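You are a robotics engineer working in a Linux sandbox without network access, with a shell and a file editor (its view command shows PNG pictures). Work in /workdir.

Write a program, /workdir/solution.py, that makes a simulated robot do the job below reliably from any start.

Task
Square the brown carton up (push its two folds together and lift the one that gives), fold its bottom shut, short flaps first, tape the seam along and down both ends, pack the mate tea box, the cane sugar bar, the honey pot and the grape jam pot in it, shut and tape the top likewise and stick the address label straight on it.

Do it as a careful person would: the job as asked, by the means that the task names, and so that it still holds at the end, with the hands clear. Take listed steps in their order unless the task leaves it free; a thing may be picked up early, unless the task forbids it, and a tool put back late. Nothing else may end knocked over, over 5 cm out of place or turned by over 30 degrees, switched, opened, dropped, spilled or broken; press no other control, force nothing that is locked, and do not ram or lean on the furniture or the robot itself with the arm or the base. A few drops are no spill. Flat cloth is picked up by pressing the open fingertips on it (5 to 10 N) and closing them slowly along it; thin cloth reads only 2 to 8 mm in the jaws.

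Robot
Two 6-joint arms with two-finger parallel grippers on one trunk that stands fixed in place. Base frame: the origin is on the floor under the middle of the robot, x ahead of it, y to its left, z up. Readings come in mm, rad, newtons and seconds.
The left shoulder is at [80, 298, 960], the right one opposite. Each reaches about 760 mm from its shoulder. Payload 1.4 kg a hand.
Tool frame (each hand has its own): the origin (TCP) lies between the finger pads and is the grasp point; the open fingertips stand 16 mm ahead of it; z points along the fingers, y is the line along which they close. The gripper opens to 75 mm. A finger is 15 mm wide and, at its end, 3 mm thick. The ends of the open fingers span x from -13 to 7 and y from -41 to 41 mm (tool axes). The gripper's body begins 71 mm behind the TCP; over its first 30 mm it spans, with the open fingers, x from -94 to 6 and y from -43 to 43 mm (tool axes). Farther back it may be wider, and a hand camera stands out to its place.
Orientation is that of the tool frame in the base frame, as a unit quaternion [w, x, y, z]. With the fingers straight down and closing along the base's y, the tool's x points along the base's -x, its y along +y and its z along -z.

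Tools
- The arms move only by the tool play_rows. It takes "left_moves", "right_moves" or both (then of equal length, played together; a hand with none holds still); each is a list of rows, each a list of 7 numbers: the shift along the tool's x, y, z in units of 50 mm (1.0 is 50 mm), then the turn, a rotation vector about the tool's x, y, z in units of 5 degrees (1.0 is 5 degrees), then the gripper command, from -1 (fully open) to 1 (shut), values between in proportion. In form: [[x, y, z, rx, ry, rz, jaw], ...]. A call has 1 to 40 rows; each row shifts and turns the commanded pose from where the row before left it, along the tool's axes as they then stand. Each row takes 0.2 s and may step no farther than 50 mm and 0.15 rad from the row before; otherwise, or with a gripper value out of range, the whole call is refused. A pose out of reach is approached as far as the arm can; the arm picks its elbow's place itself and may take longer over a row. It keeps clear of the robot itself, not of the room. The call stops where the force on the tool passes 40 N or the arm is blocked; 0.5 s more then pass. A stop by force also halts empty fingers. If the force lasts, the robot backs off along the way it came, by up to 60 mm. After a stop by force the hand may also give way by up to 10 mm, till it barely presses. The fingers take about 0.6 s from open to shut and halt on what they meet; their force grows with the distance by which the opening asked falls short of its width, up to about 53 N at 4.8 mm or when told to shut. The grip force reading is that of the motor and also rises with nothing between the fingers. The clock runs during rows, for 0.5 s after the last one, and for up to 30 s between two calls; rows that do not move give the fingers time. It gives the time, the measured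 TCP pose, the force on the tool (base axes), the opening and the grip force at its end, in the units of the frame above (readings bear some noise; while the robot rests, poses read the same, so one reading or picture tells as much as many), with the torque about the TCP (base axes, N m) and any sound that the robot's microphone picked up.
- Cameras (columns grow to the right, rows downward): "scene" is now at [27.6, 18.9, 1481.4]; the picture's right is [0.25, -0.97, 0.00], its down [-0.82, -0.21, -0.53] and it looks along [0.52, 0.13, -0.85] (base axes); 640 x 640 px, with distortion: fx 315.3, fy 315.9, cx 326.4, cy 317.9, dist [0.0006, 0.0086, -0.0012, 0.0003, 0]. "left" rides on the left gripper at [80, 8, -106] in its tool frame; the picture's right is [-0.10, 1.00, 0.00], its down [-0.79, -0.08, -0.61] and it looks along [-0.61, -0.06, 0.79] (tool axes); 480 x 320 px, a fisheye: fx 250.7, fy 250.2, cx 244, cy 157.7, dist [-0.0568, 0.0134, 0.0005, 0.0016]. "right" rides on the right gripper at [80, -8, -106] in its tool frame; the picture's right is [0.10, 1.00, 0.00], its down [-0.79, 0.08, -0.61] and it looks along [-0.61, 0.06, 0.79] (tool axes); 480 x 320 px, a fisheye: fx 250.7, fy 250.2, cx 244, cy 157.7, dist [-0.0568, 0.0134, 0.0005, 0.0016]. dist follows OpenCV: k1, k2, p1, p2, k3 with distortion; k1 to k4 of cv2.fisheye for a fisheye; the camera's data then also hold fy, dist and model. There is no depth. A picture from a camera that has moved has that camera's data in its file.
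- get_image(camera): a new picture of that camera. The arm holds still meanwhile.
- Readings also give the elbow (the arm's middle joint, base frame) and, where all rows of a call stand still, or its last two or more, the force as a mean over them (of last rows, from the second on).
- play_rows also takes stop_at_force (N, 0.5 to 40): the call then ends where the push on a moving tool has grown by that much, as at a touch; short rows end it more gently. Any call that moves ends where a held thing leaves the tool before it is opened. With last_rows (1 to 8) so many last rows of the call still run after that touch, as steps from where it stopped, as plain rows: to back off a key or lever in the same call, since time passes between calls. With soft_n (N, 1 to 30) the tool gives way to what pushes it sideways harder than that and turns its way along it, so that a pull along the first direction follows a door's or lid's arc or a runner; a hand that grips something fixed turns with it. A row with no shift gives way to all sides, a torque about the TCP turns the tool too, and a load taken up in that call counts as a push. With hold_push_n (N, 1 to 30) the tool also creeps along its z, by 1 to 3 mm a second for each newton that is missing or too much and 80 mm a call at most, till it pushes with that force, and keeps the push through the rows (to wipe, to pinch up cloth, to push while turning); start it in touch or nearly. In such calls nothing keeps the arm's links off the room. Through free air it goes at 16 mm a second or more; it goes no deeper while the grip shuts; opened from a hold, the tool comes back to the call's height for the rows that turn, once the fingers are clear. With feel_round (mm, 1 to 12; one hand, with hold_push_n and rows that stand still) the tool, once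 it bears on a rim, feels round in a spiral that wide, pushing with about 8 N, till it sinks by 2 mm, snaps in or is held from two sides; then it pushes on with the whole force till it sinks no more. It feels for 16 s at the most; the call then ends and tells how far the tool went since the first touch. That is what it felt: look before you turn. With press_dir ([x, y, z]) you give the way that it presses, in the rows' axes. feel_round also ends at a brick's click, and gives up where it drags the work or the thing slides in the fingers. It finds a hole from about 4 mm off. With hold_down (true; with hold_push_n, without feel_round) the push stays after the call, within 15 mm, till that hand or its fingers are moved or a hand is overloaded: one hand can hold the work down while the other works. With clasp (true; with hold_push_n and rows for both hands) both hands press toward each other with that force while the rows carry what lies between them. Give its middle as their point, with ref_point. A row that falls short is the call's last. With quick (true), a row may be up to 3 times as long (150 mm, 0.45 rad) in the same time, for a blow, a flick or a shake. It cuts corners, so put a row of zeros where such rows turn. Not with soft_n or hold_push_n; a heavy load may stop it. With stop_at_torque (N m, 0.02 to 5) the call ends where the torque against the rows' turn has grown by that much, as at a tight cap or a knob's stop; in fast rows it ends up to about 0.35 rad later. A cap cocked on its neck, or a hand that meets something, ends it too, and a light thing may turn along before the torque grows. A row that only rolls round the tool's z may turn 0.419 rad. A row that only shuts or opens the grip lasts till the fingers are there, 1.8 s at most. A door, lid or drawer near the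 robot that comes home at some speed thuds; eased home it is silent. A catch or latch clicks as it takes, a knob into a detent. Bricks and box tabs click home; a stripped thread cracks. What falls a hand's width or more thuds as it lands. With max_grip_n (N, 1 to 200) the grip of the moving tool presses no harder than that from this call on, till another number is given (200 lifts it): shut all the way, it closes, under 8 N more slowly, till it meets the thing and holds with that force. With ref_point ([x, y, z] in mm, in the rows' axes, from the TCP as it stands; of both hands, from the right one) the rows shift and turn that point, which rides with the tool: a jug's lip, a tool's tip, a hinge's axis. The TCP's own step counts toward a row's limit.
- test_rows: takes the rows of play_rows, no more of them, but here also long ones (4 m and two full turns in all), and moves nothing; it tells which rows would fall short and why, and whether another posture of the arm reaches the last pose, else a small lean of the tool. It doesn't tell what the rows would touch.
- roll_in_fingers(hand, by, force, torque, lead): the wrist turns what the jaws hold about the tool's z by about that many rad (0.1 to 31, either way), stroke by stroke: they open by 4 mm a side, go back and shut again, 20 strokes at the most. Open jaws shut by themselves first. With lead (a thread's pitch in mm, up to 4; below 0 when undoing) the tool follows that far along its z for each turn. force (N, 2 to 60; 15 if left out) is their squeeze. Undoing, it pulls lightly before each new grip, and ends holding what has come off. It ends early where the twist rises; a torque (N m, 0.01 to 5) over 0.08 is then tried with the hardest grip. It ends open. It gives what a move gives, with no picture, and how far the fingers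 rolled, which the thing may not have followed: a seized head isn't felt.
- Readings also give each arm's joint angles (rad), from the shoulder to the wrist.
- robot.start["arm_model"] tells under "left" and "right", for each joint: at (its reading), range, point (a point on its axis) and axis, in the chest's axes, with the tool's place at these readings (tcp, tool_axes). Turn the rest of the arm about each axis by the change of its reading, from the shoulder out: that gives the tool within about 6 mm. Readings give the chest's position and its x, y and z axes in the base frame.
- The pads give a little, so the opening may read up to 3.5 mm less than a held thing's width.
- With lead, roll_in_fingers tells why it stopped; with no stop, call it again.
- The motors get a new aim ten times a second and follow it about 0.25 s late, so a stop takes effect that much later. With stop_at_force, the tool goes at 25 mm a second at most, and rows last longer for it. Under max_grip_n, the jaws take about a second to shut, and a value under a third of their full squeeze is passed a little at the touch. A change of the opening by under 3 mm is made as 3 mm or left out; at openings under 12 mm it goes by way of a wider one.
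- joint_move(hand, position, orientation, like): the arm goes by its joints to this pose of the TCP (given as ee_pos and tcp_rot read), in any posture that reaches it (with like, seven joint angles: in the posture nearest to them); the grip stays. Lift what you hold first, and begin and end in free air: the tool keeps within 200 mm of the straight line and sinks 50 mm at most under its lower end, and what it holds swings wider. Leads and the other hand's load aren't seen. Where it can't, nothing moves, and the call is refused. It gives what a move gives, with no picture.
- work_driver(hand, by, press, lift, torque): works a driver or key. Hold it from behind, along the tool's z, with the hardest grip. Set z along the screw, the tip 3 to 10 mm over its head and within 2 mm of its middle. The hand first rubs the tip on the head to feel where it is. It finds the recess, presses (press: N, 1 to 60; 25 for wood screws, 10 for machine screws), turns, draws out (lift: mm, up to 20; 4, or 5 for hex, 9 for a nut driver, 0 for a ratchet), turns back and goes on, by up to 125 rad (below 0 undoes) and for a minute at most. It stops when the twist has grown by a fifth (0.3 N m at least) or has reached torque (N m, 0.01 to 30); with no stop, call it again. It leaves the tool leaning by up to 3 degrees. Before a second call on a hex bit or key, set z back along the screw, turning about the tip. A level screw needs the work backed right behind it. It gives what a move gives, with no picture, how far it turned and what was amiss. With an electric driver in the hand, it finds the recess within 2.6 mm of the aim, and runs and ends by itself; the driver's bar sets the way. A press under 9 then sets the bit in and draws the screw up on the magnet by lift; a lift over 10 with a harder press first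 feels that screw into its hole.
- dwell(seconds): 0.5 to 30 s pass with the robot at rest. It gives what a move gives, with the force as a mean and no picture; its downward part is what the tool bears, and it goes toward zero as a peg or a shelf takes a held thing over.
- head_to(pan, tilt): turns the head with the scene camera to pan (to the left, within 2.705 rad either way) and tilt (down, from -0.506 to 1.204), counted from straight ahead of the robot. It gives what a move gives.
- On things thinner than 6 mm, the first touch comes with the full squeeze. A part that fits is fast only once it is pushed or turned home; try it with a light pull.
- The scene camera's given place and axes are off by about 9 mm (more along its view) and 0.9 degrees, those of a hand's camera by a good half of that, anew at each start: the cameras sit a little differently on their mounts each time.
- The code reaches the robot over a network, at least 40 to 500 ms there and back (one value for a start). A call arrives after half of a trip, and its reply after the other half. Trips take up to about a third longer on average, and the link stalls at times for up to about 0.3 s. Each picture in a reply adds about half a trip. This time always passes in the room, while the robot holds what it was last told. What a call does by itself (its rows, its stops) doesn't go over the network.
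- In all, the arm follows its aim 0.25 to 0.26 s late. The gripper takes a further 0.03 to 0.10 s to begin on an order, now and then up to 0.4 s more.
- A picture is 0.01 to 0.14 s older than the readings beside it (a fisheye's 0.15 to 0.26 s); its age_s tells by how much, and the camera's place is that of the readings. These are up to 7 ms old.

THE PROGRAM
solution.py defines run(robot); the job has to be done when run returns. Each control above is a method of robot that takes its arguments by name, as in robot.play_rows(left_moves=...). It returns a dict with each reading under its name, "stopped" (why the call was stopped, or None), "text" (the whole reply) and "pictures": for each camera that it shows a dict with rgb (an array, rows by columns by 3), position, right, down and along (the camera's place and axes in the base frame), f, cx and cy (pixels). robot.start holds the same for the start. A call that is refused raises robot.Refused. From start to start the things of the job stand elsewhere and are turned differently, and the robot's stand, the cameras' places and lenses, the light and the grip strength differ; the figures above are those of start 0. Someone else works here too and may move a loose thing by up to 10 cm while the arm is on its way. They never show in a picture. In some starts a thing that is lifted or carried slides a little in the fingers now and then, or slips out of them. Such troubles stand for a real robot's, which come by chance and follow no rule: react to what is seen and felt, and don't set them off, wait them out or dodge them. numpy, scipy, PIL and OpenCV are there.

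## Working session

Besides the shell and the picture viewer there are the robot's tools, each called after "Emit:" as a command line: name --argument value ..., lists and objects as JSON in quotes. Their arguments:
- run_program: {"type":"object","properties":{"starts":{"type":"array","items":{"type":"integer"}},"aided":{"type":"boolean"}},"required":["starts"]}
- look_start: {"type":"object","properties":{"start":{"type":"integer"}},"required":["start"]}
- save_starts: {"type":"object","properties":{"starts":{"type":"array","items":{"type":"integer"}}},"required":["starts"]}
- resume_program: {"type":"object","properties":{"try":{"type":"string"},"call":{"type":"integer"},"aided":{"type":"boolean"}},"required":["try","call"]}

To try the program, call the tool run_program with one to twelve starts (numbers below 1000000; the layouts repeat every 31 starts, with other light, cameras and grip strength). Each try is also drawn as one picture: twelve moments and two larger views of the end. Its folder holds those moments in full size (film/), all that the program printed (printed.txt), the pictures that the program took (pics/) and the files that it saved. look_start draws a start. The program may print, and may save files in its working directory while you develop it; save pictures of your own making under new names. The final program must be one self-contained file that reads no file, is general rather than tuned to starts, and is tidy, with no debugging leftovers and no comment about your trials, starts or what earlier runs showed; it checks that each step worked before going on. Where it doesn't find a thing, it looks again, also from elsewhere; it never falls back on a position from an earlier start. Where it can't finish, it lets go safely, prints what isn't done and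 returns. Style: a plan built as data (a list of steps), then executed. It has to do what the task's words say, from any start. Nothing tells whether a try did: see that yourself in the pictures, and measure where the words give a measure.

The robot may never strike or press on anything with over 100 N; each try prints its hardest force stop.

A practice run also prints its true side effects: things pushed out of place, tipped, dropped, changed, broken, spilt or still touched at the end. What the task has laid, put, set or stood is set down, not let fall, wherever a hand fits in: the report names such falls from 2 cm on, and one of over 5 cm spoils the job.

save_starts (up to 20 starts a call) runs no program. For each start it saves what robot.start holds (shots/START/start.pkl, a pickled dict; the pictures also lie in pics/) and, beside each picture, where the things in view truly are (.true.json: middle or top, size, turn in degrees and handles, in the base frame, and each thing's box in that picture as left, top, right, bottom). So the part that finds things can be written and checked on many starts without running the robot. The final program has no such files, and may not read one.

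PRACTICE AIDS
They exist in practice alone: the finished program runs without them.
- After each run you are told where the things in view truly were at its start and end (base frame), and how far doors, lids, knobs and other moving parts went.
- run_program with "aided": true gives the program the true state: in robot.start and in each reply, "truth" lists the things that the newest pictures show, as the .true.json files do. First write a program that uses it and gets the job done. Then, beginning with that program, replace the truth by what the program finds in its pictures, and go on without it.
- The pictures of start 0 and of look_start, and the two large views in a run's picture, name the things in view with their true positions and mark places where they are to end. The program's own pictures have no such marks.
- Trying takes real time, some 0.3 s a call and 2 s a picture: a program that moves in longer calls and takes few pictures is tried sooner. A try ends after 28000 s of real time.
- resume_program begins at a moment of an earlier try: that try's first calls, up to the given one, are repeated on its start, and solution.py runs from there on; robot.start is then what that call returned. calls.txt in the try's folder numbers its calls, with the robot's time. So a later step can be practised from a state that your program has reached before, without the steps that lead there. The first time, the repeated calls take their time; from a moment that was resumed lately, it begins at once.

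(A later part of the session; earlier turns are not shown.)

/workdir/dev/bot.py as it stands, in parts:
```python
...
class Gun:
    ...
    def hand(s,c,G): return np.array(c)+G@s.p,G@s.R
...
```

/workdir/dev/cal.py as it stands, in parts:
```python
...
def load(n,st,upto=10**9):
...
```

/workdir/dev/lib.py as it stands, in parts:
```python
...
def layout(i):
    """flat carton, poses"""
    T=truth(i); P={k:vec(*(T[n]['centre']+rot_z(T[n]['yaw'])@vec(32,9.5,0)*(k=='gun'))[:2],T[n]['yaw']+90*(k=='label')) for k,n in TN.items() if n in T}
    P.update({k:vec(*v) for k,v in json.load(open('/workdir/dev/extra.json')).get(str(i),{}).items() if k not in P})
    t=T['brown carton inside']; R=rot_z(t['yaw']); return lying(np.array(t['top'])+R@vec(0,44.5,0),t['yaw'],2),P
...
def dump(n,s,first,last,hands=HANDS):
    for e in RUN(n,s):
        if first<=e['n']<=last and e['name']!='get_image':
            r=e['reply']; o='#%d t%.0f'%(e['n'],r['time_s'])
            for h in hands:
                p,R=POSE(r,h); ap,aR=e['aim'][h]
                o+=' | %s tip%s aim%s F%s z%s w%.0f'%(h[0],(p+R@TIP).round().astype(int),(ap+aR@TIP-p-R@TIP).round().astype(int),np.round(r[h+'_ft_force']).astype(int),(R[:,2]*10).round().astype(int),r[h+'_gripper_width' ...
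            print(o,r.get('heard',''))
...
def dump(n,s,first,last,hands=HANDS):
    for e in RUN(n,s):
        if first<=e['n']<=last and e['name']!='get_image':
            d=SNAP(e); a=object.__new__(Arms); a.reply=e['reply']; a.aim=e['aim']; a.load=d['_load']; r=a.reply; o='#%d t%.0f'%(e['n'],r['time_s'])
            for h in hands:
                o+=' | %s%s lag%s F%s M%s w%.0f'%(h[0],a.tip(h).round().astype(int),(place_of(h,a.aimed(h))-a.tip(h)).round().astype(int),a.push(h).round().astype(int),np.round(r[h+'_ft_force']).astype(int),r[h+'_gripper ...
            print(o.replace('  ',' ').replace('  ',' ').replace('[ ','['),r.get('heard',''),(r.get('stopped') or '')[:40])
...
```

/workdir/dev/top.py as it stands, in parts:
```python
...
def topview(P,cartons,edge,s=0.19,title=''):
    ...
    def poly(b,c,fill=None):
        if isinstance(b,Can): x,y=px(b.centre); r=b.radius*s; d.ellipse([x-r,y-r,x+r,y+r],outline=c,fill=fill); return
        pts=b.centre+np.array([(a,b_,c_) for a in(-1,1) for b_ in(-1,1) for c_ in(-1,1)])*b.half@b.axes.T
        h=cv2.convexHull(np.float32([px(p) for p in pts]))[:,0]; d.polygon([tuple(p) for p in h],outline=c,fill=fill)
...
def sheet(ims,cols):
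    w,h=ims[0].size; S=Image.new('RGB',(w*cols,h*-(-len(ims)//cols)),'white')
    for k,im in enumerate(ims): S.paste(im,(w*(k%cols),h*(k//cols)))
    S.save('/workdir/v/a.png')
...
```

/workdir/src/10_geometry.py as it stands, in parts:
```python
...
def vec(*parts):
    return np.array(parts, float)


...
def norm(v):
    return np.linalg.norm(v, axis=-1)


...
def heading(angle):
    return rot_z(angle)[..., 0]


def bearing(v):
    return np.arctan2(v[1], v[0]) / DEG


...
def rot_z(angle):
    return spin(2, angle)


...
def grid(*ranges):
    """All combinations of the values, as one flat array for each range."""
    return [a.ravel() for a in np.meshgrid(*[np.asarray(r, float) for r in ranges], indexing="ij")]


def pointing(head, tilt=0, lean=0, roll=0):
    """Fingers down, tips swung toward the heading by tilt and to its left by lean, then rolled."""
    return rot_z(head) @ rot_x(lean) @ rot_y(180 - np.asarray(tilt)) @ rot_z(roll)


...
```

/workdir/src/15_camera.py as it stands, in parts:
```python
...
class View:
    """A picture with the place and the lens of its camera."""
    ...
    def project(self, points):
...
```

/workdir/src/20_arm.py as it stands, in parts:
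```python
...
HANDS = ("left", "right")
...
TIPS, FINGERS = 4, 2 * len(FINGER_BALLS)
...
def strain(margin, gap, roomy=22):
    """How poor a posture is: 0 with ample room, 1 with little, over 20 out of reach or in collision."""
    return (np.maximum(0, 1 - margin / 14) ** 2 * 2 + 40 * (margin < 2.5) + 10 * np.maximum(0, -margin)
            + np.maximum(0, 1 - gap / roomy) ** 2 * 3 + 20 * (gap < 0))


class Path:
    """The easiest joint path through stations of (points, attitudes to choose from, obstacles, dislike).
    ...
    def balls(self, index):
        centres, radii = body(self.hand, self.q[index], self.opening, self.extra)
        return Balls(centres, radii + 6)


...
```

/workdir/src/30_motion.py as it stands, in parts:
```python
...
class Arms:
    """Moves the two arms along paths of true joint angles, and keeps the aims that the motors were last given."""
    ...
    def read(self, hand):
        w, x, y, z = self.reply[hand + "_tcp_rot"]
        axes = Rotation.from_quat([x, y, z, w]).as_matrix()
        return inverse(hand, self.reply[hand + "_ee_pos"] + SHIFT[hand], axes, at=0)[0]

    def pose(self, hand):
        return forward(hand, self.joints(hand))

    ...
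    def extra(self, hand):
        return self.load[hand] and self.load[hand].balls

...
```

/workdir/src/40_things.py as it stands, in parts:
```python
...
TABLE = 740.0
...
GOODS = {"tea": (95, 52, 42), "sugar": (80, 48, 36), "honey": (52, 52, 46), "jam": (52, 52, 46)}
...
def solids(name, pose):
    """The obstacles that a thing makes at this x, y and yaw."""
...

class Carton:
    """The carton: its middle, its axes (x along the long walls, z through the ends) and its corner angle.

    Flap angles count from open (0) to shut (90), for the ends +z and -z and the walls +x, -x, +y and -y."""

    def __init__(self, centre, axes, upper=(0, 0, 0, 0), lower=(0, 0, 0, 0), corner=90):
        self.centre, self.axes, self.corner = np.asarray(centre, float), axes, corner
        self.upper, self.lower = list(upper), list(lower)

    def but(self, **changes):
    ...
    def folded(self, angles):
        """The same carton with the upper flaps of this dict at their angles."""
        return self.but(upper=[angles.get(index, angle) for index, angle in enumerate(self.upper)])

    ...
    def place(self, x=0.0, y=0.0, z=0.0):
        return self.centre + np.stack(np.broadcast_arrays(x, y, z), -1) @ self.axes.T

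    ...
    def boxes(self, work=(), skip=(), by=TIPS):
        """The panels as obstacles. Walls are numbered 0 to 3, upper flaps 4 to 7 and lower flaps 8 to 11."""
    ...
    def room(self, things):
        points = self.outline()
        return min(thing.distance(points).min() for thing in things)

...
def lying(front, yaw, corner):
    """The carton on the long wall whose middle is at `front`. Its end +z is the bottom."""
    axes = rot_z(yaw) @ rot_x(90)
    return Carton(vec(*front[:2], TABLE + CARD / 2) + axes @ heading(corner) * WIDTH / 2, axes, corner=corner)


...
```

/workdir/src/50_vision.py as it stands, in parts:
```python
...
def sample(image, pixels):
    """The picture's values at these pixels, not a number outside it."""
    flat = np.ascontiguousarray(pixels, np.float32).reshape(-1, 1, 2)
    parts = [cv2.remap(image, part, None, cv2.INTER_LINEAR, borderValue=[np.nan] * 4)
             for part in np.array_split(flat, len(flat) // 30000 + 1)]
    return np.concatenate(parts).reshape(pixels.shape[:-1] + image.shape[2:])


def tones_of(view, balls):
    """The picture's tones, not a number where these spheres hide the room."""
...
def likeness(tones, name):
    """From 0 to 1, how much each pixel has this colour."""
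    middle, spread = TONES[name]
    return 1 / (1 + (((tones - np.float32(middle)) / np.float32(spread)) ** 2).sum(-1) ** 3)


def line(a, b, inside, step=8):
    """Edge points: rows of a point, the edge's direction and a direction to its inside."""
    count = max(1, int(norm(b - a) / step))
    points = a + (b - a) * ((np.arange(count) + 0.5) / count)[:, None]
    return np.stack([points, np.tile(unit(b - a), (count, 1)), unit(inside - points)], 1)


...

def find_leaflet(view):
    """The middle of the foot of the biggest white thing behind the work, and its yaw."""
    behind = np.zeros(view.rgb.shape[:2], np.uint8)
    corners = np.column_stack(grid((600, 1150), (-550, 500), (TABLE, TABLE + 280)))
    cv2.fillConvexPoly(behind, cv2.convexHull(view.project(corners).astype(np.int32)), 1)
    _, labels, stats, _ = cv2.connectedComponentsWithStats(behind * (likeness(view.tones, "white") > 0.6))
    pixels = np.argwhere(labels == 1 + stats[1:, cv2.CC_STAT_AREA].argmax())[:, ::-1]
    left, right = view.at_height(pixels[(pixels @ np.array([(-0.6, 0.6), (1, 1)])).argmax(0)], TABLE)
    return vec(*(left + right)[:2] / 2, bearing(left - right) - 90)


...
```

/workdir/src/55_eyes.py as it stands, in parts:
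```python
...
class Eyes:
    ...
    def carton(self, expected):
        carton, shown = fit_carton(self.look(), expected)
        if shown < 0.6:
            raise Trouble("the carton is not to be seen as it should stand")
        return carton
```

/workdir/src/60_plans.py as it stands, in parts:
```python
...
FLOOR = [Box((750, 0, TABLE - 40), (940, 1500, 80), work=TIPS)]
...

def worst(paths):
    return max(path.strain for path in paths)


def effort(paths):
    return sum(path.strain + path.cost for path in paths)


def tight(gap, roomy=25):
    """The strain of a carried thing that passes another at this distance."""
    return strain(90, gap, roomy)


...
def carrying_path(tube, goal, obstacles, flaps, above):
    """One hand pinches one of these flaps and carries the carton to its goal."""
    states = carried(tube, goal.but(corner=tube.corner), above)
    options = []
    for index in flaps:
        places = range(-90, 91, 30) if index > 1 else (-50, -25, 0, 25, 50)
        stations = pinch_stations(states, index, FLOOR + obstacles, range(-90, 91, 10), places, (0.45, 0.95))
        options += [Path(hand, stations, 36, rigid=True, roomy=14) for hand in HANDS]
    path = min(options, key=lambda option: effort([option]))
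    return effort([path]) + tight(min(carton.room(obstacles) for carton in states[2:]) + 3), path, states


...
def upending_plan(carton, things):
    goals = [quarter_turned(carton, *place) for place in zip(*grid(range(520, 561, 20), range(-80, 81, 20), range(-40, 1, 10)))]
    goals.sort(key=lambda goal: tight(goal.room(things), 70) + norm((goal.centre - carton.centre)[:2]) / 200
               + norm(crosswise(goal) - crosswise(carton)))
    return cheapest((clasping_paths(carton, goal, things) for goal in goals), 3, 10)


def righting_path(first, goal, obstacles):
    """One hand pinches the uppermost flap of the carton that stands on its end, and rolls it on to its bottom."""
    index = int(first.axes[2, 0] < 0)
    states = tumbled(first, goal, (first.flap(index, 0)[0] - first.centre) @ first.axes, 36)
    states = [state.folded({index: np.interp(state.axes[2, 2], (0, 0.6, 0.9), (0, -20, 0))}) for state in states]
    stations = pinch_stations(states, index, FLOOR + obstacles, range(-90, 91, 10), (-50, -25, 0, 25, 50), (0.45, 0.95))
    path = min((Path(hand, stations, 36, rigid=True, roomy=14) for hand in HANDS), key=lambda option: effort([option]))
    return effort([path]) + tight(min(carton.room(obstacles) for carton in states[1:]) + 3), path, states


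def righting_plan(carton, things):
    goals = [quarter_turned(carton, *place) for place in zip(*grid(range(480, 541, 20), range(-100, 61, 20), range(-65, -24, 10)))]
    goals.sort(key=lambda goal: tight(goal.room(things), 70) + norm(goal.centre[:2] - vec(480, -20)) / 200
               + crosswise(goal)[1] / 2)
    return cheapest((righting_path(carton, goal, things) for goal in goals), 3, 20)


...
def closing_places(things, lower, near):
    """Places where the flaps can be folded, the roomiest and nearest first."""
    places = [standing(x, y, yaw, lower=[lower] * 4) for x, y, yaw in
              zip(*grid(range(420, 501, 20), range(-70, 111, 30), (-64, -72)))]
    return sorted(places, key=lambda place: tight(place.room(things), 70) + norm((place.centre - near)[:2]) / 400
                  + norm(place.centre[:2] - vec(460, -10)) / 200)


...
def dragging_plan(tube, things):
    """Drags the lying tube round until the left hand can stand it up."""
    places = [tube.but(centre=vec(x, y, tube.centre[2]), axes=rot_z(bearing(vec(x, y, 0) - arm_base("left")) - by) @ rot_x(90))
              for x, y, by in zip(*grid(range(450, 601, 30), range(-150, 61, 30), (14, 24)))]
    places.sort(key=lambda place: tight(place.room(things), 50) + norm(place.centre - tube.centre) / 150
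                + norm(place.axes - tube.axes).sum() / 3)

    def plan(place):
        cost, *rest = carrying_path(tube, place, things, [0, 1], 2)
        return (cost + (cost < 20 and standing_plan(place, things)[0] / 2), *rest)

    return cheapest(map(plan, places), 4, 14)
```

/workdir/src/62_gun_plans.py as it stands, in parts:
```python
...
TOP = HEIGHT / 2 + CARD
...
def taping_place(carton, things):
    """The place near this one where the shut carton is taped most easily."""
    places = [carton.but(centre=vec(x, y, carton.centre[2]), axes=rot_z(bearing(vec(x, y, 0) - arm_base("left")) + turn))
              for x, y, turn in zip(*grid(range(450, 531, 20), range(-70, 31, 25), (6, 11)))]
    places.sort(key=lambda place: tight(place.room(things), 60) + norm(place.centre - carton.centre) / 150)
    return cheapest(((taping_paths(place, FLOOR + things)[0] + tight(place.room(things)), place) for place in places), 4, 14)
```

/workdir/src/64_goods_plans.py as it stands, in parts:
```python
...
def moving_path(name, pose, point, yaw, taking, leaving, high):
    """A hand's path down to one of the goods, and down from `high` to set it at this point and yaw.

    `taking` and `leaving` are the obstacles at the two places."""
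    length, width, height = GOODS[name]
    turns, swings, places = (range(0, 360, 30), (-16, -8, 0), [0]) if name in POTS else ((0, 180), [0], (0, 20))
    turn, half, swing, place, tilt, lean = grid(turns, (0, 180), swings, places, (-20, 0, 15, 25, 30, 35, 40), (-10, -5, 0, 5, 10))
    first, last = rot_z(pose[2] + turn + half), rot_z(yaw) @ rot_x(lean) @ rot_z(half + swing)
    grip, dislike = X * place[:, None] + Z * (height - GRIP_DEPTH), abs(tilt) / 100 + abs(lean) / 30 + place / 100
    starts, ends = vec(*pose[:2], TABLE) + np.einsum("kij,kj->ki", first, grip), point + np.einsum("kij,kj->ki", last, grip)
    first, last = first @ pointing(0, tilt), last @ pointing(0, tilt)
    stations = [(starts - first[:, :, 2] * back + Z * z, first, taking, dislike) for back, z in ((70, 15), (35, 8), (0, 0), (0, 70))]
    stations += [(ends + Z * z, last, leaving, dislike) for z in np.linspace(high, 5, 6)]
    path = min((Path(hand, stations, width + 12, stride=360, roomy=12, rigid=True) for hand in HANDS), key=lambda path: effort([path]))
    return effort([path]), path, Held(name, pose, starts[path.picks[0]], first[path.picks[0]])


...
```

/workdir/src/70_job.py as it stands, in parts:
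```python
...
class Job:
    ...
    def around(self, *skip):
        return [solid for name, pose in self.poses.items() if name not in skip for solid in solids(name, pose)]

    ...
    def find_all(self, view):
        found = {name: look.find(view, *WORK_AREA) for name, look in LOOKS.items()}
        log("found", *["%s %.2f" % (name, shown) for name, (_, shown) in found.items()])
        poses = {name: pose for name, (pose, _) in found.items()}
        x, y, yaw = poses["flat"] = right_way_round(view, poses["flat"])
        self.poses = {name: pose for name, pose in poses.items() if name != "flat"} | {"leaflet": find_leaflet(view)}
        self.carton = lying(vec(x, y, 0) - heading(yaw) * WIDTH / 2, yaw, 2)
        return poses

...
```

View /workdir/v/a.png

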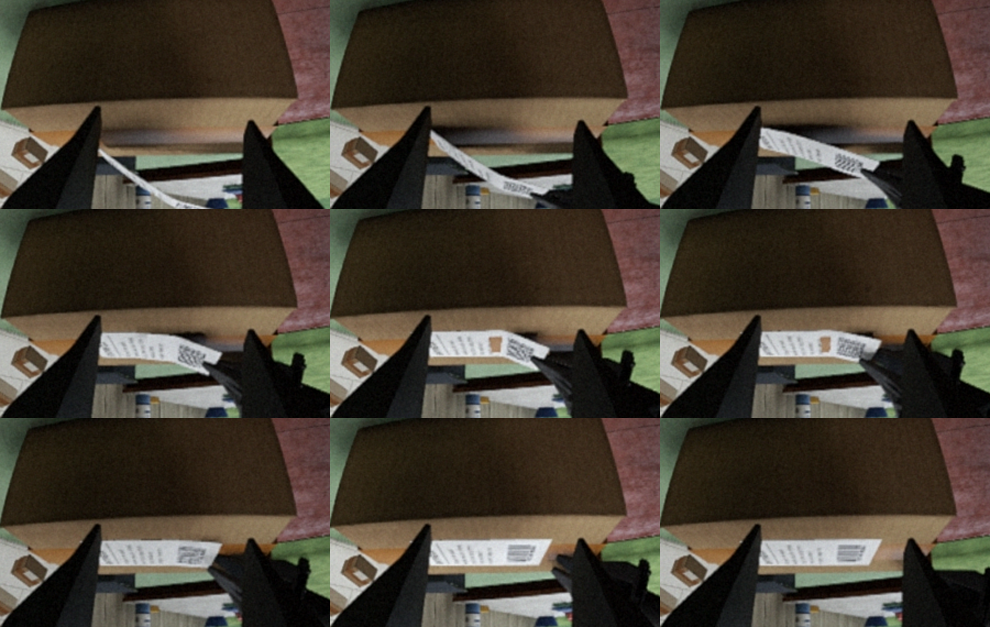

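```bash
cd /workdir/dev; sed -i 's/b.radius\*s/b.half[0]*s/' top.py; OMP_NUM_THREADS=1 python3 top.py
```

```text
(no output)
```

View /workdir/v/a.png

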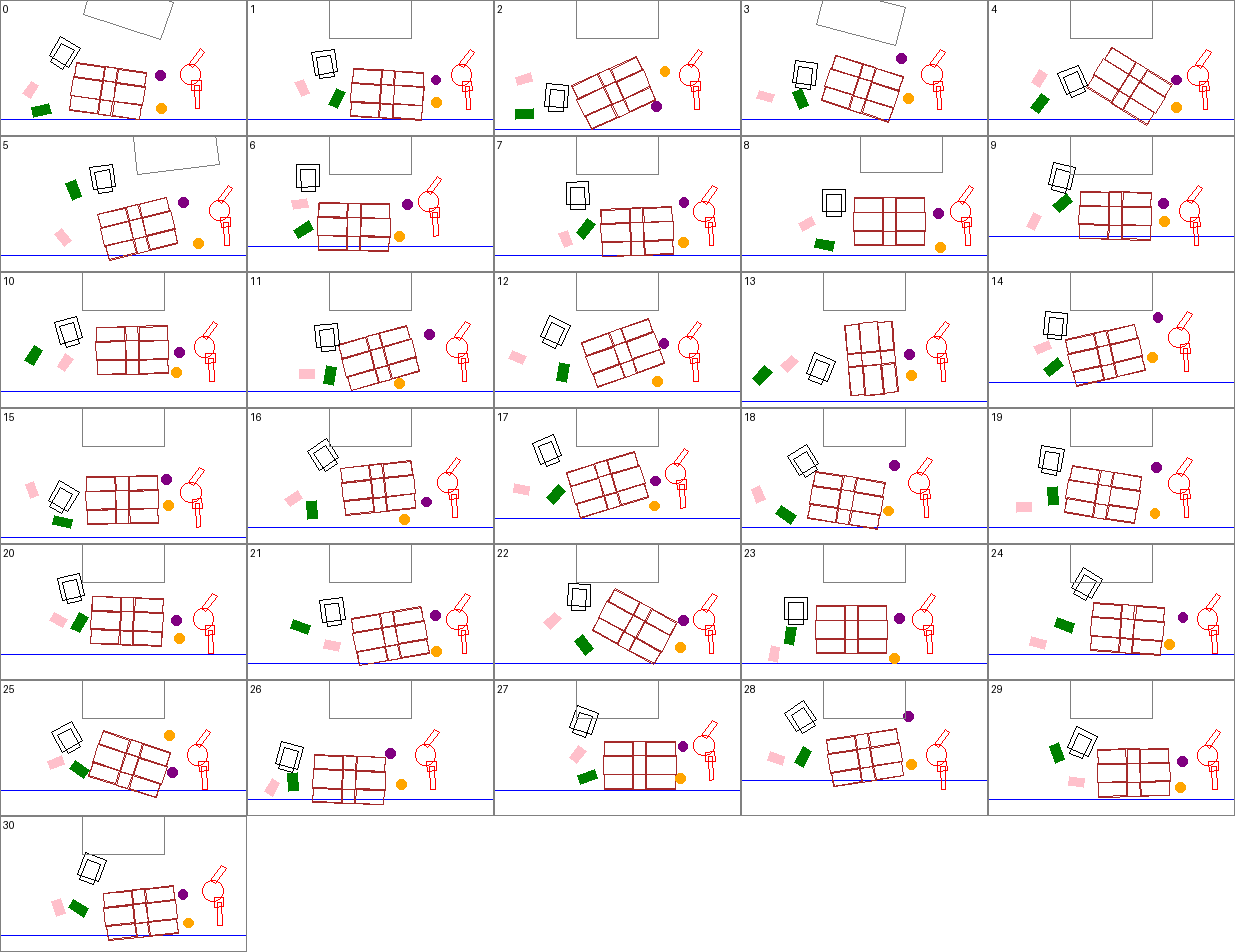

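```bash
cd /workdir; ls runs | wc -l; ls runs | sed -n '1,400p' | tr '\n' ' ' | cut -c1-1800; echo; cat dev/extra.json | cut -c1-600; du -sh runs; df -h . | tail -1; cat src/15_camera.py | sed -n 1,44p
```

```text
106
003_start17 004_start17 005_start17 006_start5 007_start5 008_start5 009_start5 010_start5 011_start5 012_start17 013_start17 014_start17 015_start17 016_start5 017_start5 018_start5 019_start5 020_start5 021_start5 022_start5 023_start5 024_start5 025_start5 026_start5 027_start5 028_start5 029_start5 030_start5 031_start5 032_start5 033_start5 034_start5 035_start5 036_start5 037_start5 038_start5 039_start5 040_start5 041_start5 042_start5 043_start5 044_start5 045_start5 046_start5 047_start5 048_start5 049_start5 050_start5 051_start5 052_start5 053_start5 054_start0 055_start0 056_start0 057_start0 057_start8 058_start8 059_start10 059_start16 059_start20 059_start8 060_start12 060_start13 060_start18 060_start8 061_start0 061_start3 061_start5 061_start8 062_start8 063_start3 063_start5 064_start5 065_start5 066_start10 066_start16 067_start10 067_start9 068_start9 069_start9 070_start9 071_start9 072_start9 073_start9 074_start9 075_start9 076_start9 077_start9 078_start9 079_start9 080_start9 081_start9 082_start9 083_start9 084_start9 085_start9 086_start9 087_start9 088_start9 089_start9 090_start9 091_start9 092_start9 093_start9 094_start9 095_start9 

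{"0": {"gun": [539.0, -354.0, 1.0], "leaflet": [799.0, 4.0, -18.0]}, "3": {"gun": [537.0, -354.0, 1.0], "leaflet": [757.0, 42.0, -15.0]}, "5": {"gun": [534.0, -503.0, 1.0], "leaflet": [765.0, -288.0, 7.0]}, "8": {"gun": [535.0, -505.0, 0.0], "leaflet": [751.0, -193.0, 0.0]}, "1": {"gun": [535, -477.0, 2], "leaflet": [740, 0, 0]}, "2": {"gun": [535, -380.0, 2], "leaflet": [740, 0, 0]}, "4": {"gun": [535, -473.0, 2], "leaflet": [740, 0, 0]}, "6": {"gun": [535, -325.0, 2], "leaflet": [740, 0, 0]}, "7": {"gun": [535, -480.0, 2], "leaflet": [740, 0, 0]}, "9": {"gun": [535, -409.0, 2], "leaflet": [7
2.1G	runs
/dev/vda        252G  3.6G   78G   5% /
# ---------------------------------------------------------------- cameras


class View:
    """A picture with the place and the lens of its camera."""

    def __init__(self, picture):
        self.rgb, self.position = picture["rgb"], np.array(picture["position"], float)
        self.axes = np.column_stack([picture["right"], picture["down"], picture["along"]])
        self.focal, self.middle = vec(picture["f"], picture["fy"]), vec(picture["cx"], picture["cy"])
        self.lens, self.fisheye = list(picture["dist"]), picture.get("model") == "fisheye"

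    def moved(self, change, about=None):
        """The view with its camera turned (a rotation vector in degrees) about a point, and then shifted."""
        other, turn = copy.copy(self), from_rotvec(change[3:] * DEG)
        about = self.position if about is None else about
        other.position, other.axes = about + turn @ (self.position - about) + change[:3], turn @ self.axes
        return other

    def project(self, points):
        local, k = (points - self.position) @ self.axes, self.lens
        if self.fisheye:
            off = norm(local[..., :2]) + 1e-9
            angle = np.arctan2(off, local[..., 2])
            flat = local[..., :2] * (angle * np.polyval(k[3::-1] + [1], angle ** 2) / off)[..., None]
        else:
            flat = local[..., :2] / np.maximum(local[..., 2:], 1)
            square, both = (flat ** 2).sum(-1, keepdims=True), flat.prod(-1, keepdims=True)
            flat = (flat * np.polyval([k[4], k[1], k[0], 1], square) + 2 * both * vec(k[2], k[3])
                    + (square + 2 * flat ** 2) * vec(k[3], k[2]))
        return flat * self.focal + self.middle

    def rays(self, pixels):
        pixels = np.asarray(pixels, float)
        matrix = np.array([[self.focal[0], 0, self.middle[0]], [0, self.focal[1], self.middle[1]], [0, 0, 1]])
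        undistort = cv2.fisheye.undistortPoints if self.fisheye else cv2.undistortPoints
        flat = undistort(pixels.reshape(-1, 1, 2), matrix, np.array(self.lens)).reshape(pixels.shape)
        return unit(np.concatenate([flat, np.ones_like(flat[..., :1])], -1)) @ self.axes.T

    def at_height(self, pixels, height):
        rays = self.rays(pixels)
        return self.position + rays * ((height - self.position[2]) / rays[..., 2])[..., None]
```

```bash
cd /workdir/dev; cat > t7.py <<'EOF'
from lib import *
from PIL import Image,ImageDraw
ims=[]; ex=json.load(open('extra.json'))
for i in range(31):
    S=pickle.load(open(f'/workdir/shots/{i}/start.pkl','rb'))
    class R: start=S
    a=Arms(R); v=View(S['pictures']['scene']); v.tones=tones_of(v,[a.balls(h) for h in HANDS])
    x,y=np.meshgrid(np.arange(1100,150,-7.),np.arange(900,-900,-7.),indexing='ij')
    im=np.nan_to_num(sample(v.rgb.astype(np.float32),v.project(np.dstack([x,y,np.full(x.shape,TABLE)])))).astype(np.uint8)
    im=Image.fromarray(im); d=ImageDraw.Draw(im); d.text((2,2),str(i),fill='yellow')
    for yy in (600,-600): d.line([((900-yy)/7,0),((900-yy)/7,140)],fill='red')
    ims.append(im)
    try: lf=find_leaflet(v); print(i,lf.round(),end='; '); ex.setdefault(str(i),{})['leaflet']=lf.round().tolist()
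    except Exception as e: print(i,e)
json.dump(ex,open('extra.json','w'))
from top import sheet
sheet(ims[:20],4)
EOF
OMP_NUM_THREADS=1 python3 t7.py
```

```text
0 [877. -13.  -1.]; 1 [689. -21.  -1.]; 2 [739. -52.  23.]; 3 [884.  15.  14.]; 4 [732. -57.  19.]; 5 [ 771. -312.    9.]; 6 [911.  -5.  -1.]; 7 [780. -37. -17.]; 8 [ 749. -147.   -0.]; 9 [849. 140.  -2.]; 10 [657.  46.   1.]; 11 [785.  -7.  14.]; 12 [827. -49.  19.]; 13 [744.  88.  -8.]; 14 [1016.   -7.   25.]; 15 [729. -70.  20.]; 16 [ 704. -321.   -3.]; 17 [862.  46.   5.]; 18 [ 602. -454.    1.]; 19 [ 708. -222.  -17.]; 20 [719.  52.   2.]; 21 [733. -60. -12.]; 22 [ 946. -286.   -2.]; 23 [874.   2.  24.]; 24 [ 698. -309.   -9.]; 25 [ 910. -160.   23.]; 26 [922. -49. -16.]; 27 [848.  -7.  -6.]; 28 [910. -21. -13.]; 29 [ 710. -254.    5.]; 30 [763. -91.   1.]; 
```

View /workdir/v/a.png

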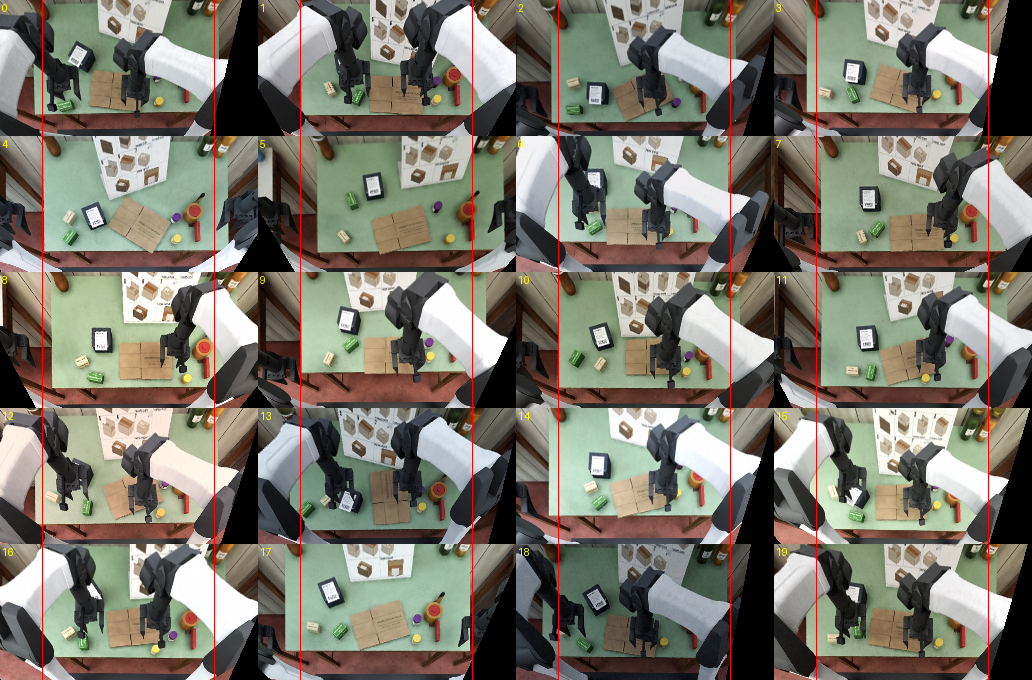

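```bash
cd /workdir; cp -r src /workdir/bak_src_1; python3 - <<'EOF'
import json,re
ex=json.load(open('dev/extra.json'))
for k,v in {1:(700,-50,0),10:(720,40,0),18:(720,-150,0),14:(900,0,15)}.items(): ex[str(k)]['leaflet']=list(v)
json.dump(ex,open('dev/extra.json','w'))
def sub(f,a,b,n=1):
    s=open('src/'+f).read(); assert s.count(a)>=1,(f,a); open('src/'+f,'w').write(s.replace(a,b) if n==0 else s.replace(a,b,n))
sub('40_things.py','''class Carton:
''','''class Bench(list):
    """The obstacles that these things make on a table with this near edge and these sides."""

    def __init__(self, poses, near, right, left):
        super().__init__(solid for name, pose in poses.items() for solid in solids(name, pose))
        self.near, self.right, self.left = near, right, left

    def crowding(self, carton, roomy, inset=0):
        """How poor a place is for the carton, whose middle has to be `inset` from the table's edge."""
        return strain(90, carton.room(self), roomy) + 30 * (carton.centre[0] < self.near + inset)


class Carton:
''')
sub('50_vision.py','''def find_leaflet(view):''','''def find_table(view):
    """The near edge and the two sides of the table's top."""
    x, y = np.meshgrid(np.arange(150, 900, 4.0), np.arange(-900, 900, 4.0), indexing="ij")
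    green = likeness(sample(view.tones, view.project(np.dstack([x, y, np.full(x.shape, TABLE)]))), "table") > 0.5
    sides = y[0, green.sum(0) > 25]
    return x[green.sum(1) > 60, 0].min(), sides.min(), sides.max()


def find_leaflet(view):''')
s=open('src/60_plans.py').read()
s=s.replace('tight(goal.room(things), 70) + norm((goal.centre - carton','things.crowding(goal, 70, 115) + norm((goal.centre - carton')
s=s.replace('tight(goal.room(things), 70) + norm(goal.centre[:2] - vec(480','things.crowding(goal, 70, 85) + norm(goal.centre[:2] - vec(480')
s=s.replace('tight(place.room(things), 70) + norm((place.centre - near)','things.crowding(place, 70, 70) + norm((place.centre - near)')
s=s.replace('tight(place.room(things), 50) + norm(place.centre - tube','things.crowding(place, 50, 60) + norm(place.centre - tube')
open('src/60_plans.py','w').write(s)
sub('62_gun_plans.py','tight(place.room(things), 60) + norm','things.crowding(place, 60, 95) + norm')
sub('70_job.py','''        return [solid for name, pose in self.poses.items() if name not in skip for solid in solids(name, pose)]''','''        return Bench({name: pose for name, pose in self.poses.items() if name not in skip}, *self.table)''')
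sub('70_job.py','''        self.carton = lying(vec(x, y, 0)''','''        self.table = find_table(view)
        self.carton = lying(vec(x, y, 0)''')
EOF
cd dev; cat > t7.py <<'EOF'
from lib import *
ex=json.load(open('extra.json'))
for i in range(31):
    S=pickle.load(open(f'/workdir/shots/{i}/start.pkl','rb'))
    class R: start=S
    a=Arms(R); v=View(S['pictures']['scene']); v.tones=tones_of(v,[a.balls(h) for h in HANDS])
    t=find_table(v); print(i,np.round(t).astype(int),layout(i)[1]['label'].round().astype(int),end='; '); ex[str(i)]['table']=list(map(float,t))
json.dump(ex,open('extra.json','w'))
EOF
OMP_NUM_THREADS=1 python3 t7.py
```

```text
0 [ 314 -624  660] [633 322 -31]; 1 [ 302 -532  484] [577 238   9]; 2 [ 254 -632  656] [400 320  -3]; 3 [ 314 -616  672] [520 316  -7]; 4 [ 302 -692  596] [486 195  22]; 5 [ 298 -816  484] [689 104   9]; 6 [ 370 -580  616] [695 328   1]; 7 [ 298 -596  572] [602 209   1]; 8 [ 298 -516  544] [565 160   0]; 9 [ 402 -692  600] [693 267 -13]; 10 [ 294 -660  608] [599 282  17]; 11 [ 298 -728  572] [570 227   6]; 12 [ 298 -620  632] [597 337 -25]; 13 [ 258 -468  528] [405 239 -22]; 14 [ 354 -424  676] [632 295  -4]; 15 [ 250 -604  592] [443 328 -31]; 16 [ 310 -492  520] [664 235  34]; 17 [ 358 -580  712] [688 361  22]; 18 [ 314 -572  708] [633 309  32]; 19 [ 318 -652  592] [639 320  -9]; 20 [ 350 -672  612] [678 271  12]; 21 [ 310 -496  580] [558 197   7]; 22 [ 306 -748  488] [636 203  -2]; 23 [ 310 -576  752] [565 360   0]; 24 [ 366 -792  500] [701 140 -31]; 25 [ 350 -424  504] [609 285  29]; 26 [ 306 -592  636] [507 432 -16]; 27 [ 354 -712  588] [694 184 -19]; 28 [ 414 -612  688] [717 323  33]; 29 [ 298 -776  500] [582 163 -24]; 30 [ 298 -484  564] [635 175 -20]; 
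```

```bash
cd /workdir; cat > src/66_label_plans.py <<'EOF'
# ---------------------------------------------------------------- ways of handling the label
# Its stops tell how far the fingertips are behind and above their grip on the label, and their tilt.

LABEL_SIZE, FEEDER_TOP, LABEL_ASIDE = (114, 76), TABLE + 75, 28
PEELING = ((54, 11, 78), (22, 2, 78), (0, 0, 78), (0, 9, 78), (4, 26, 78), (19, 46, 78), (40, 71, 78))
STICKING = ((0, 100, 72), (-3, 65, 72), (-3, 45, 72), (-2, 25, 70), (0, 10, 68), (0, 4, 66), (9, 5, 66), (22, 6, 66),
            (42, 15, 66), (50, 60, 66))


def label_path(pose, carton, obstacles):
    """The left hand's path that peels the label off by its free end and lays it on the carton, far end first."""
    swing, roll, less = grid(range(-60, 61, 15), (90, 270), (0, 8, 16))
    grip = np.column_stack([np.full(len(swing), -43), -swing * 0.3, np.zeros(len(swing))])
    dislike, near = (swing / 30) ** 2 + less / 10, obstacles + carton.boxes(work=range(4, 8), by=FINGERS)

    def stations(middle, yaw, stops, less):
        return [(middle + grip @ rot_z(yaw).T - heading(yaw + swing) * back + Z * high,
                 pointing(yaw + swing, tilt - less, 0, roll), near, dislike) for back, high, tilt in stops]

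    path = Path("left", stations(vec(*pose[:2], FEEDER_TOP - 1), pose[2], PEELING, less) + stations(
        carton.place(0, LABEL_ASIDE, TOP), bearing(carton.axes[:, 0]), STICKING, 0), 14, stride=360, roomy=10, rigid=True)
    return effort([path]), path


def wiping_path(pose, carton, obstacles):
    """The shut fingertips stroke the label along its length, lane by lane."""
    tilt, lean, roll = grid((0, 15, 30), (0,), (90, 270))
    axes, near = pointing(pose[2], tilt, lean, roll), obstacles + carton.boxes(work=range(4, 8))
    stations = [(vec(*pose[:2], carton.centre[2] + TOP + high) + rot_z(pose[2]) @ vec(x, y, 0), axes, near, abs(tilt - 15) / 30)
                for y in (-9, 9, 27, -27) for x, high in ((48, 16), (48, 0), (-52, 0), (-52, 16))]
    path = min((Path(hand, stations, 0, roomy=10, rigid=True) for hand in HANDS), key=lambda path: effort([path]))
    return effort([path]), path
EOF
cd dev; cat > t8.py <<'EOF'
from lib import *
ex=json.load(open('extra.json'))
for i in range(31):
    flat,P=layout(i); P={k:v for k,v in P.items() if k not in GOODS}; B=Bench(P,*ex[str(i)]['table'])
    c=Carton(vec(480,-20,793),rot_z(-68),[0]*4,[90]*4); _,c=taping_place(c,B); c=c.folded(dict.fromkeys(range(4),90))
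    obs=FLOOR+[s for s in Bench({k:v for k,v in P.items() if k!='label'},0,0,0)]+solids('label',P['label'])[:1]
    cost,p=label_path(P['label'],c,obs); sw,ro,le=[g[p.picks[0]] for g in grid(range(-60, 61, 15), (90, 270), (0, 8, 16))]
    w=wiping_path(vec(*c.place(0,28,0)[:2],bearing(c.axes[:,0])),c,FLOOR+B)
    print(i,P['label'].round().astype(int),c.centre[:2].round().astype(int),'%.0f cost %.1f sw %d ro %d less %d wipe %.1f %s'%(bearing(c.axes[:,0]),cost,sw,ro,le,w[0],w[1].hand[0]))
EOF
OMP_NUM_THREADS=1 python3 t8.py
```

```text
Traceback (most recent call last):
  File "/workdir/dev/t8.py", line 4, in <module>
    flat,P=layout(i); P={k:v for k,v in P.items() if k not in GOODS}; B=Bench(P,*ex[str(i)]['table'])
                                                                        ~~~~~^^^^^^^^^^^^^^^^^^^^^^^^
  File "<string>", line 607, in __init__
  File "<string>", line 607, in <genexpr>
  File "<string>", line 597, in solids
KeyError: 'table'
```

```bash
cd /workdir/dev; sed -i "s/items() if k not in P})/items() if k not in P and k!='table'})/" lib.py; cat >> lib.py <<'EOF'
def table(i):
    n,r,l=json.load(open('/workdir/dev/extra.json'))[str(i)]['table']; P=layout(i)[1]
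    if l-r<1270: m=np.clip((l+r)/2,-150,100); r,l=min(r,m-640),max(l,m+640)
    return round((n-12)/50)*50,r,l
EOF
sed -i "s/\*ex\[str(i)\]\['table'\]/*table(i)/" t8.py; OMP_NUM_THREADS=1 python3 t8.py
```

```text
0 [633 322 -31] [470 -20] -32 cost 1.5 sw 0 ro 270 less 0 wipe 0.5 l
1 [577 238   9] [470 -20] -32 cost 2.3 sw 0 ro 90 less 8 wipe 0.5 l
2 [400 320  -3] [470 -20] -32 cost 42.4 sw -15 ro 270 less 16 wipe 0.5 l
3 [520 316  -7] [470 -20] -32 cost 2.6 sw -15 ro 270 less 8 wipe 0.5 l
4 [486 195  22] [470 -20] -27 cost 2.5 sw -15 ro 90 less 8 wipe 0.5 l
5 [689 104   9] [470 -20] -32 cost 3.6 sw -30 ro 90 less 0 wipe 0.5 l
6 [695 328   1] [470 -20] -32 cost 1.5 sw 0 ro 270 less 0 wipe 0.5 l
7 [602 209   1] [470 -20] -32 cost 2.3 sw 0 ro 90 less 8 wipe 0.5 l
8 [565 160   0] [470 -20] -32 cost 2.6 sw -15 ro 270 less 8 wipe 0.5 l
9 [693 267 -13] [510 -20] -29 cost 1.5 sw 0 ro 270 less 0 wipe 43.6 l
10 [599 282  17] [470 -20] -32 cost 1.5 sw 0 ro 90 less 0 wipe 0.5 l
11 [570 227   6] [470 -20] -32 cost 2.3 sw 0 ro 90 less 8 wipe 0.5 l
12 [597 337 -25] [470 -20] -32 cost 1.5 sw 0 ro 270 less 0 wipe 0.5 l
13 [405 239 -22] [470 -20] -27 cost 5.0 sw -45 ro 270 less 0 wipe 0.5 l
14 [632 295  -4] [470 -20] -32 cost 1.8 sw -15 ro 270 less 0 wipe 0.5 l
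15 [443 328 -31] [470 -20] -32 cost 1.5 sw 0 ro 270 less 0 wipe 0.5 l
16 [664 235  34] [470 -20] -32 cost 2.7 sw 0 ro 90 less 8 wipe 0.5 l
17 [688 361  22] [470 -20] -32 cost 1.5 sw 0 ro 90 less 0 wipe 0.5 l
18 [633 309  32] [470 -20] -32 cost 1.5 sw 0 ro 270 less 0 wipe 0.5 l
19 [639 320  -9] [470 -20] -32 cost 1.5 sw 0 ro 270 less 0 wipe 0.5 l
20 [678 271  12] [470 -20] -32 cost 1.5 sw 0 ro 90 less 0 wipe 0.5 l
21 [558 197   7] [470 -20] -32 cost 2.6 sw -15 ro 90 less 8 wipe 0.5 l
22 [636 203  -2] [470 -20] -32 cost 1.6 sw 0 ro 90 less 0 wipe 0.5 l
23 [565 360   0] [470 -20] -32 cost 1.9 sw -15 ro 270 less 0 wipe 0.5 l
24 [701 140 -31] [470 -20] -32 cost 1.5 sw 0 ro 90 less 0 wipe 0.5 l
25 [609 285  29] [470 -20] -32 cost 1.8 sw -15 ro 90 less 0 wipe 0.5 l
26 [507 432 -16] [470 -20] -32 cost 1.5 sw 0 ro 270 less 0 wipe 0.5 l
27 [694 184 -19] [470 -20] -32 cost 1.5 sw 0 ro 270 less 0 wipe 0.5 l
28 [717 323  33] [510 -20] -29 cost 1.5 sw 0 ro 90 less 0 wipe 43.6 l
29 [582 163 -24] [470 -20] -32 cost 1.8 sw -15 ro 270 less 0 wipe 0.5 l
30 [635 175 -20] [470 -20] -32 cost 1.5 sw 0 ro 270 less 0 wipe 0.5 l
```

```bash
cd /workdir; python3 - <<'EOF'
s=open('src/66_label_plans.py').read()
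s=s.replace('''The left hand's path''','''A hand's path''').replace('range(-60, 61, 15), (90, 270), (0, 8, 16)','range(-75, 76, 15), (90, 270), (0, 8, 16, 24)')
s=s.replace('''    path = Path("left", stations(vec(*pose[:2], FEEDER_TOP - 1), pose[2], PEELING, less) + stations(
        carton.place(0, LABEL_ASIDE, TOP), bearing(carton.axes[:, 0]), STICKING, 0), 14, stride=360, roomy=10, rigid=True)
    return effort([path]), path
''','''    both = (stations(vec(*pose[:2], FEEDER_TOP - 1), pose[2], PEELING, less)
            + stations(carton.place(0, LABEL_ASIDE, TOP), bearing(carton.axes[:, 0]), STICKING, 0))
    return easiest(Path(hand, both, 14, stride=360, roomy=10, rigid=True) for hand in HANDS)
''').replace('''tilt, lean, roll = grid((0, 15, 30), (0,), (90, 270))''','tilt, roll = grid((0, 15, 30, 45), (90, 270))').replace('tilt, lean, roll), obs','tilt, 0, roll), obs')
s=s.replace('''    path = min((Path(hand, stations, 0, roomy=10, rigid=True) for hand in HANDS), key=lambda path: effort([path]))
    return effort([path]), path
''','''    return easiest(Path(hand, stations, 0, roomy=10, rigid=True) for hand in HANDS)
''')
open('src/66_label_plans.py','w').write(s)
s=open('src/60_plans.py').read()
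s=s.replace('''def worst(paths):
    return max(path.strain for path in paths)


''','').replace('''def tight(gap''','''def easiest(paths):
    return min(((effort([path]), path) for path in paths), key=lambda plan: plan[0])


def tight(gap''')
s=s.replace('''    path = min(options, key=lambda option: effort([option]))
    return effort([path]) + tight''','''    cost, path = easiest(options)
    return cost + tight''').replace('''    path = min((Path(hand, stations, 36, rigid=True, roomy=14) for hand in HANDS), key=lambda option: effort([option]))
    return effort([path]) + tight''','''    cost, path = easiest(Path(hand, stations, 36, rigid=True, roomy=14) for hand in HANDS)
    return cost + tight''')
open('src/60_plans.py','w').write(s)
s=open('src/64_goods_plans.py').read()
s=s.replace('''    path = min((Path(hand, stations, width + 12, stride=360, roomy=12, rigid=True) for hand in HANDS), key=lambda path: effort([path]))
    return effort([path]), path''','''    cost, path = easiest(Path(hand, stations, width + 12, stride=360, roomy=12, rigid=True) for hand in HANDS)
    return cost, path''')
open('src/64_goods_plans.py','w').write(s)
EOF
cd dev; sed -i 's/range(-60, 61, 15), (90, 270), (0, 8, 16)/range(-75, 76, 15), (90, 270), (0, 8, 16, 24)/; s/for i in range(31)/for i in (2,9,13,5,4)/; s/le,w\[0\]/le,w[0]/' t8.py; sed -i "s/w\[1\].hand\[0\]))/w[1].hand[0]),p.hand)/" t8.py; OMP_NUM_THREADS=1 python3 t8.py
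```

```text
2 [400 320  -3] [470 -20] -32 cost 4.9 sw -15 ro 270 less 24 wipe 0.5 l left
9 [693 267 -13] [510 -20] -29 cost 1.5 sw 0 ro 270 less 0 wipe 1.3 l left
13 [405 239 -22] [470 -20] -27 cost 5.0 sw -45 ro 270 less 0 wipe 0.5 l left
5 [689 104   9] [470 -20] -32 cost 3.6 sw -30 ro 90 less 0 wipe 0.5 l left
4 [486 195  22] [470 -20] -27 cost 2.5 sw -15 ro 90 less 8 wipe 0.5 l left
```

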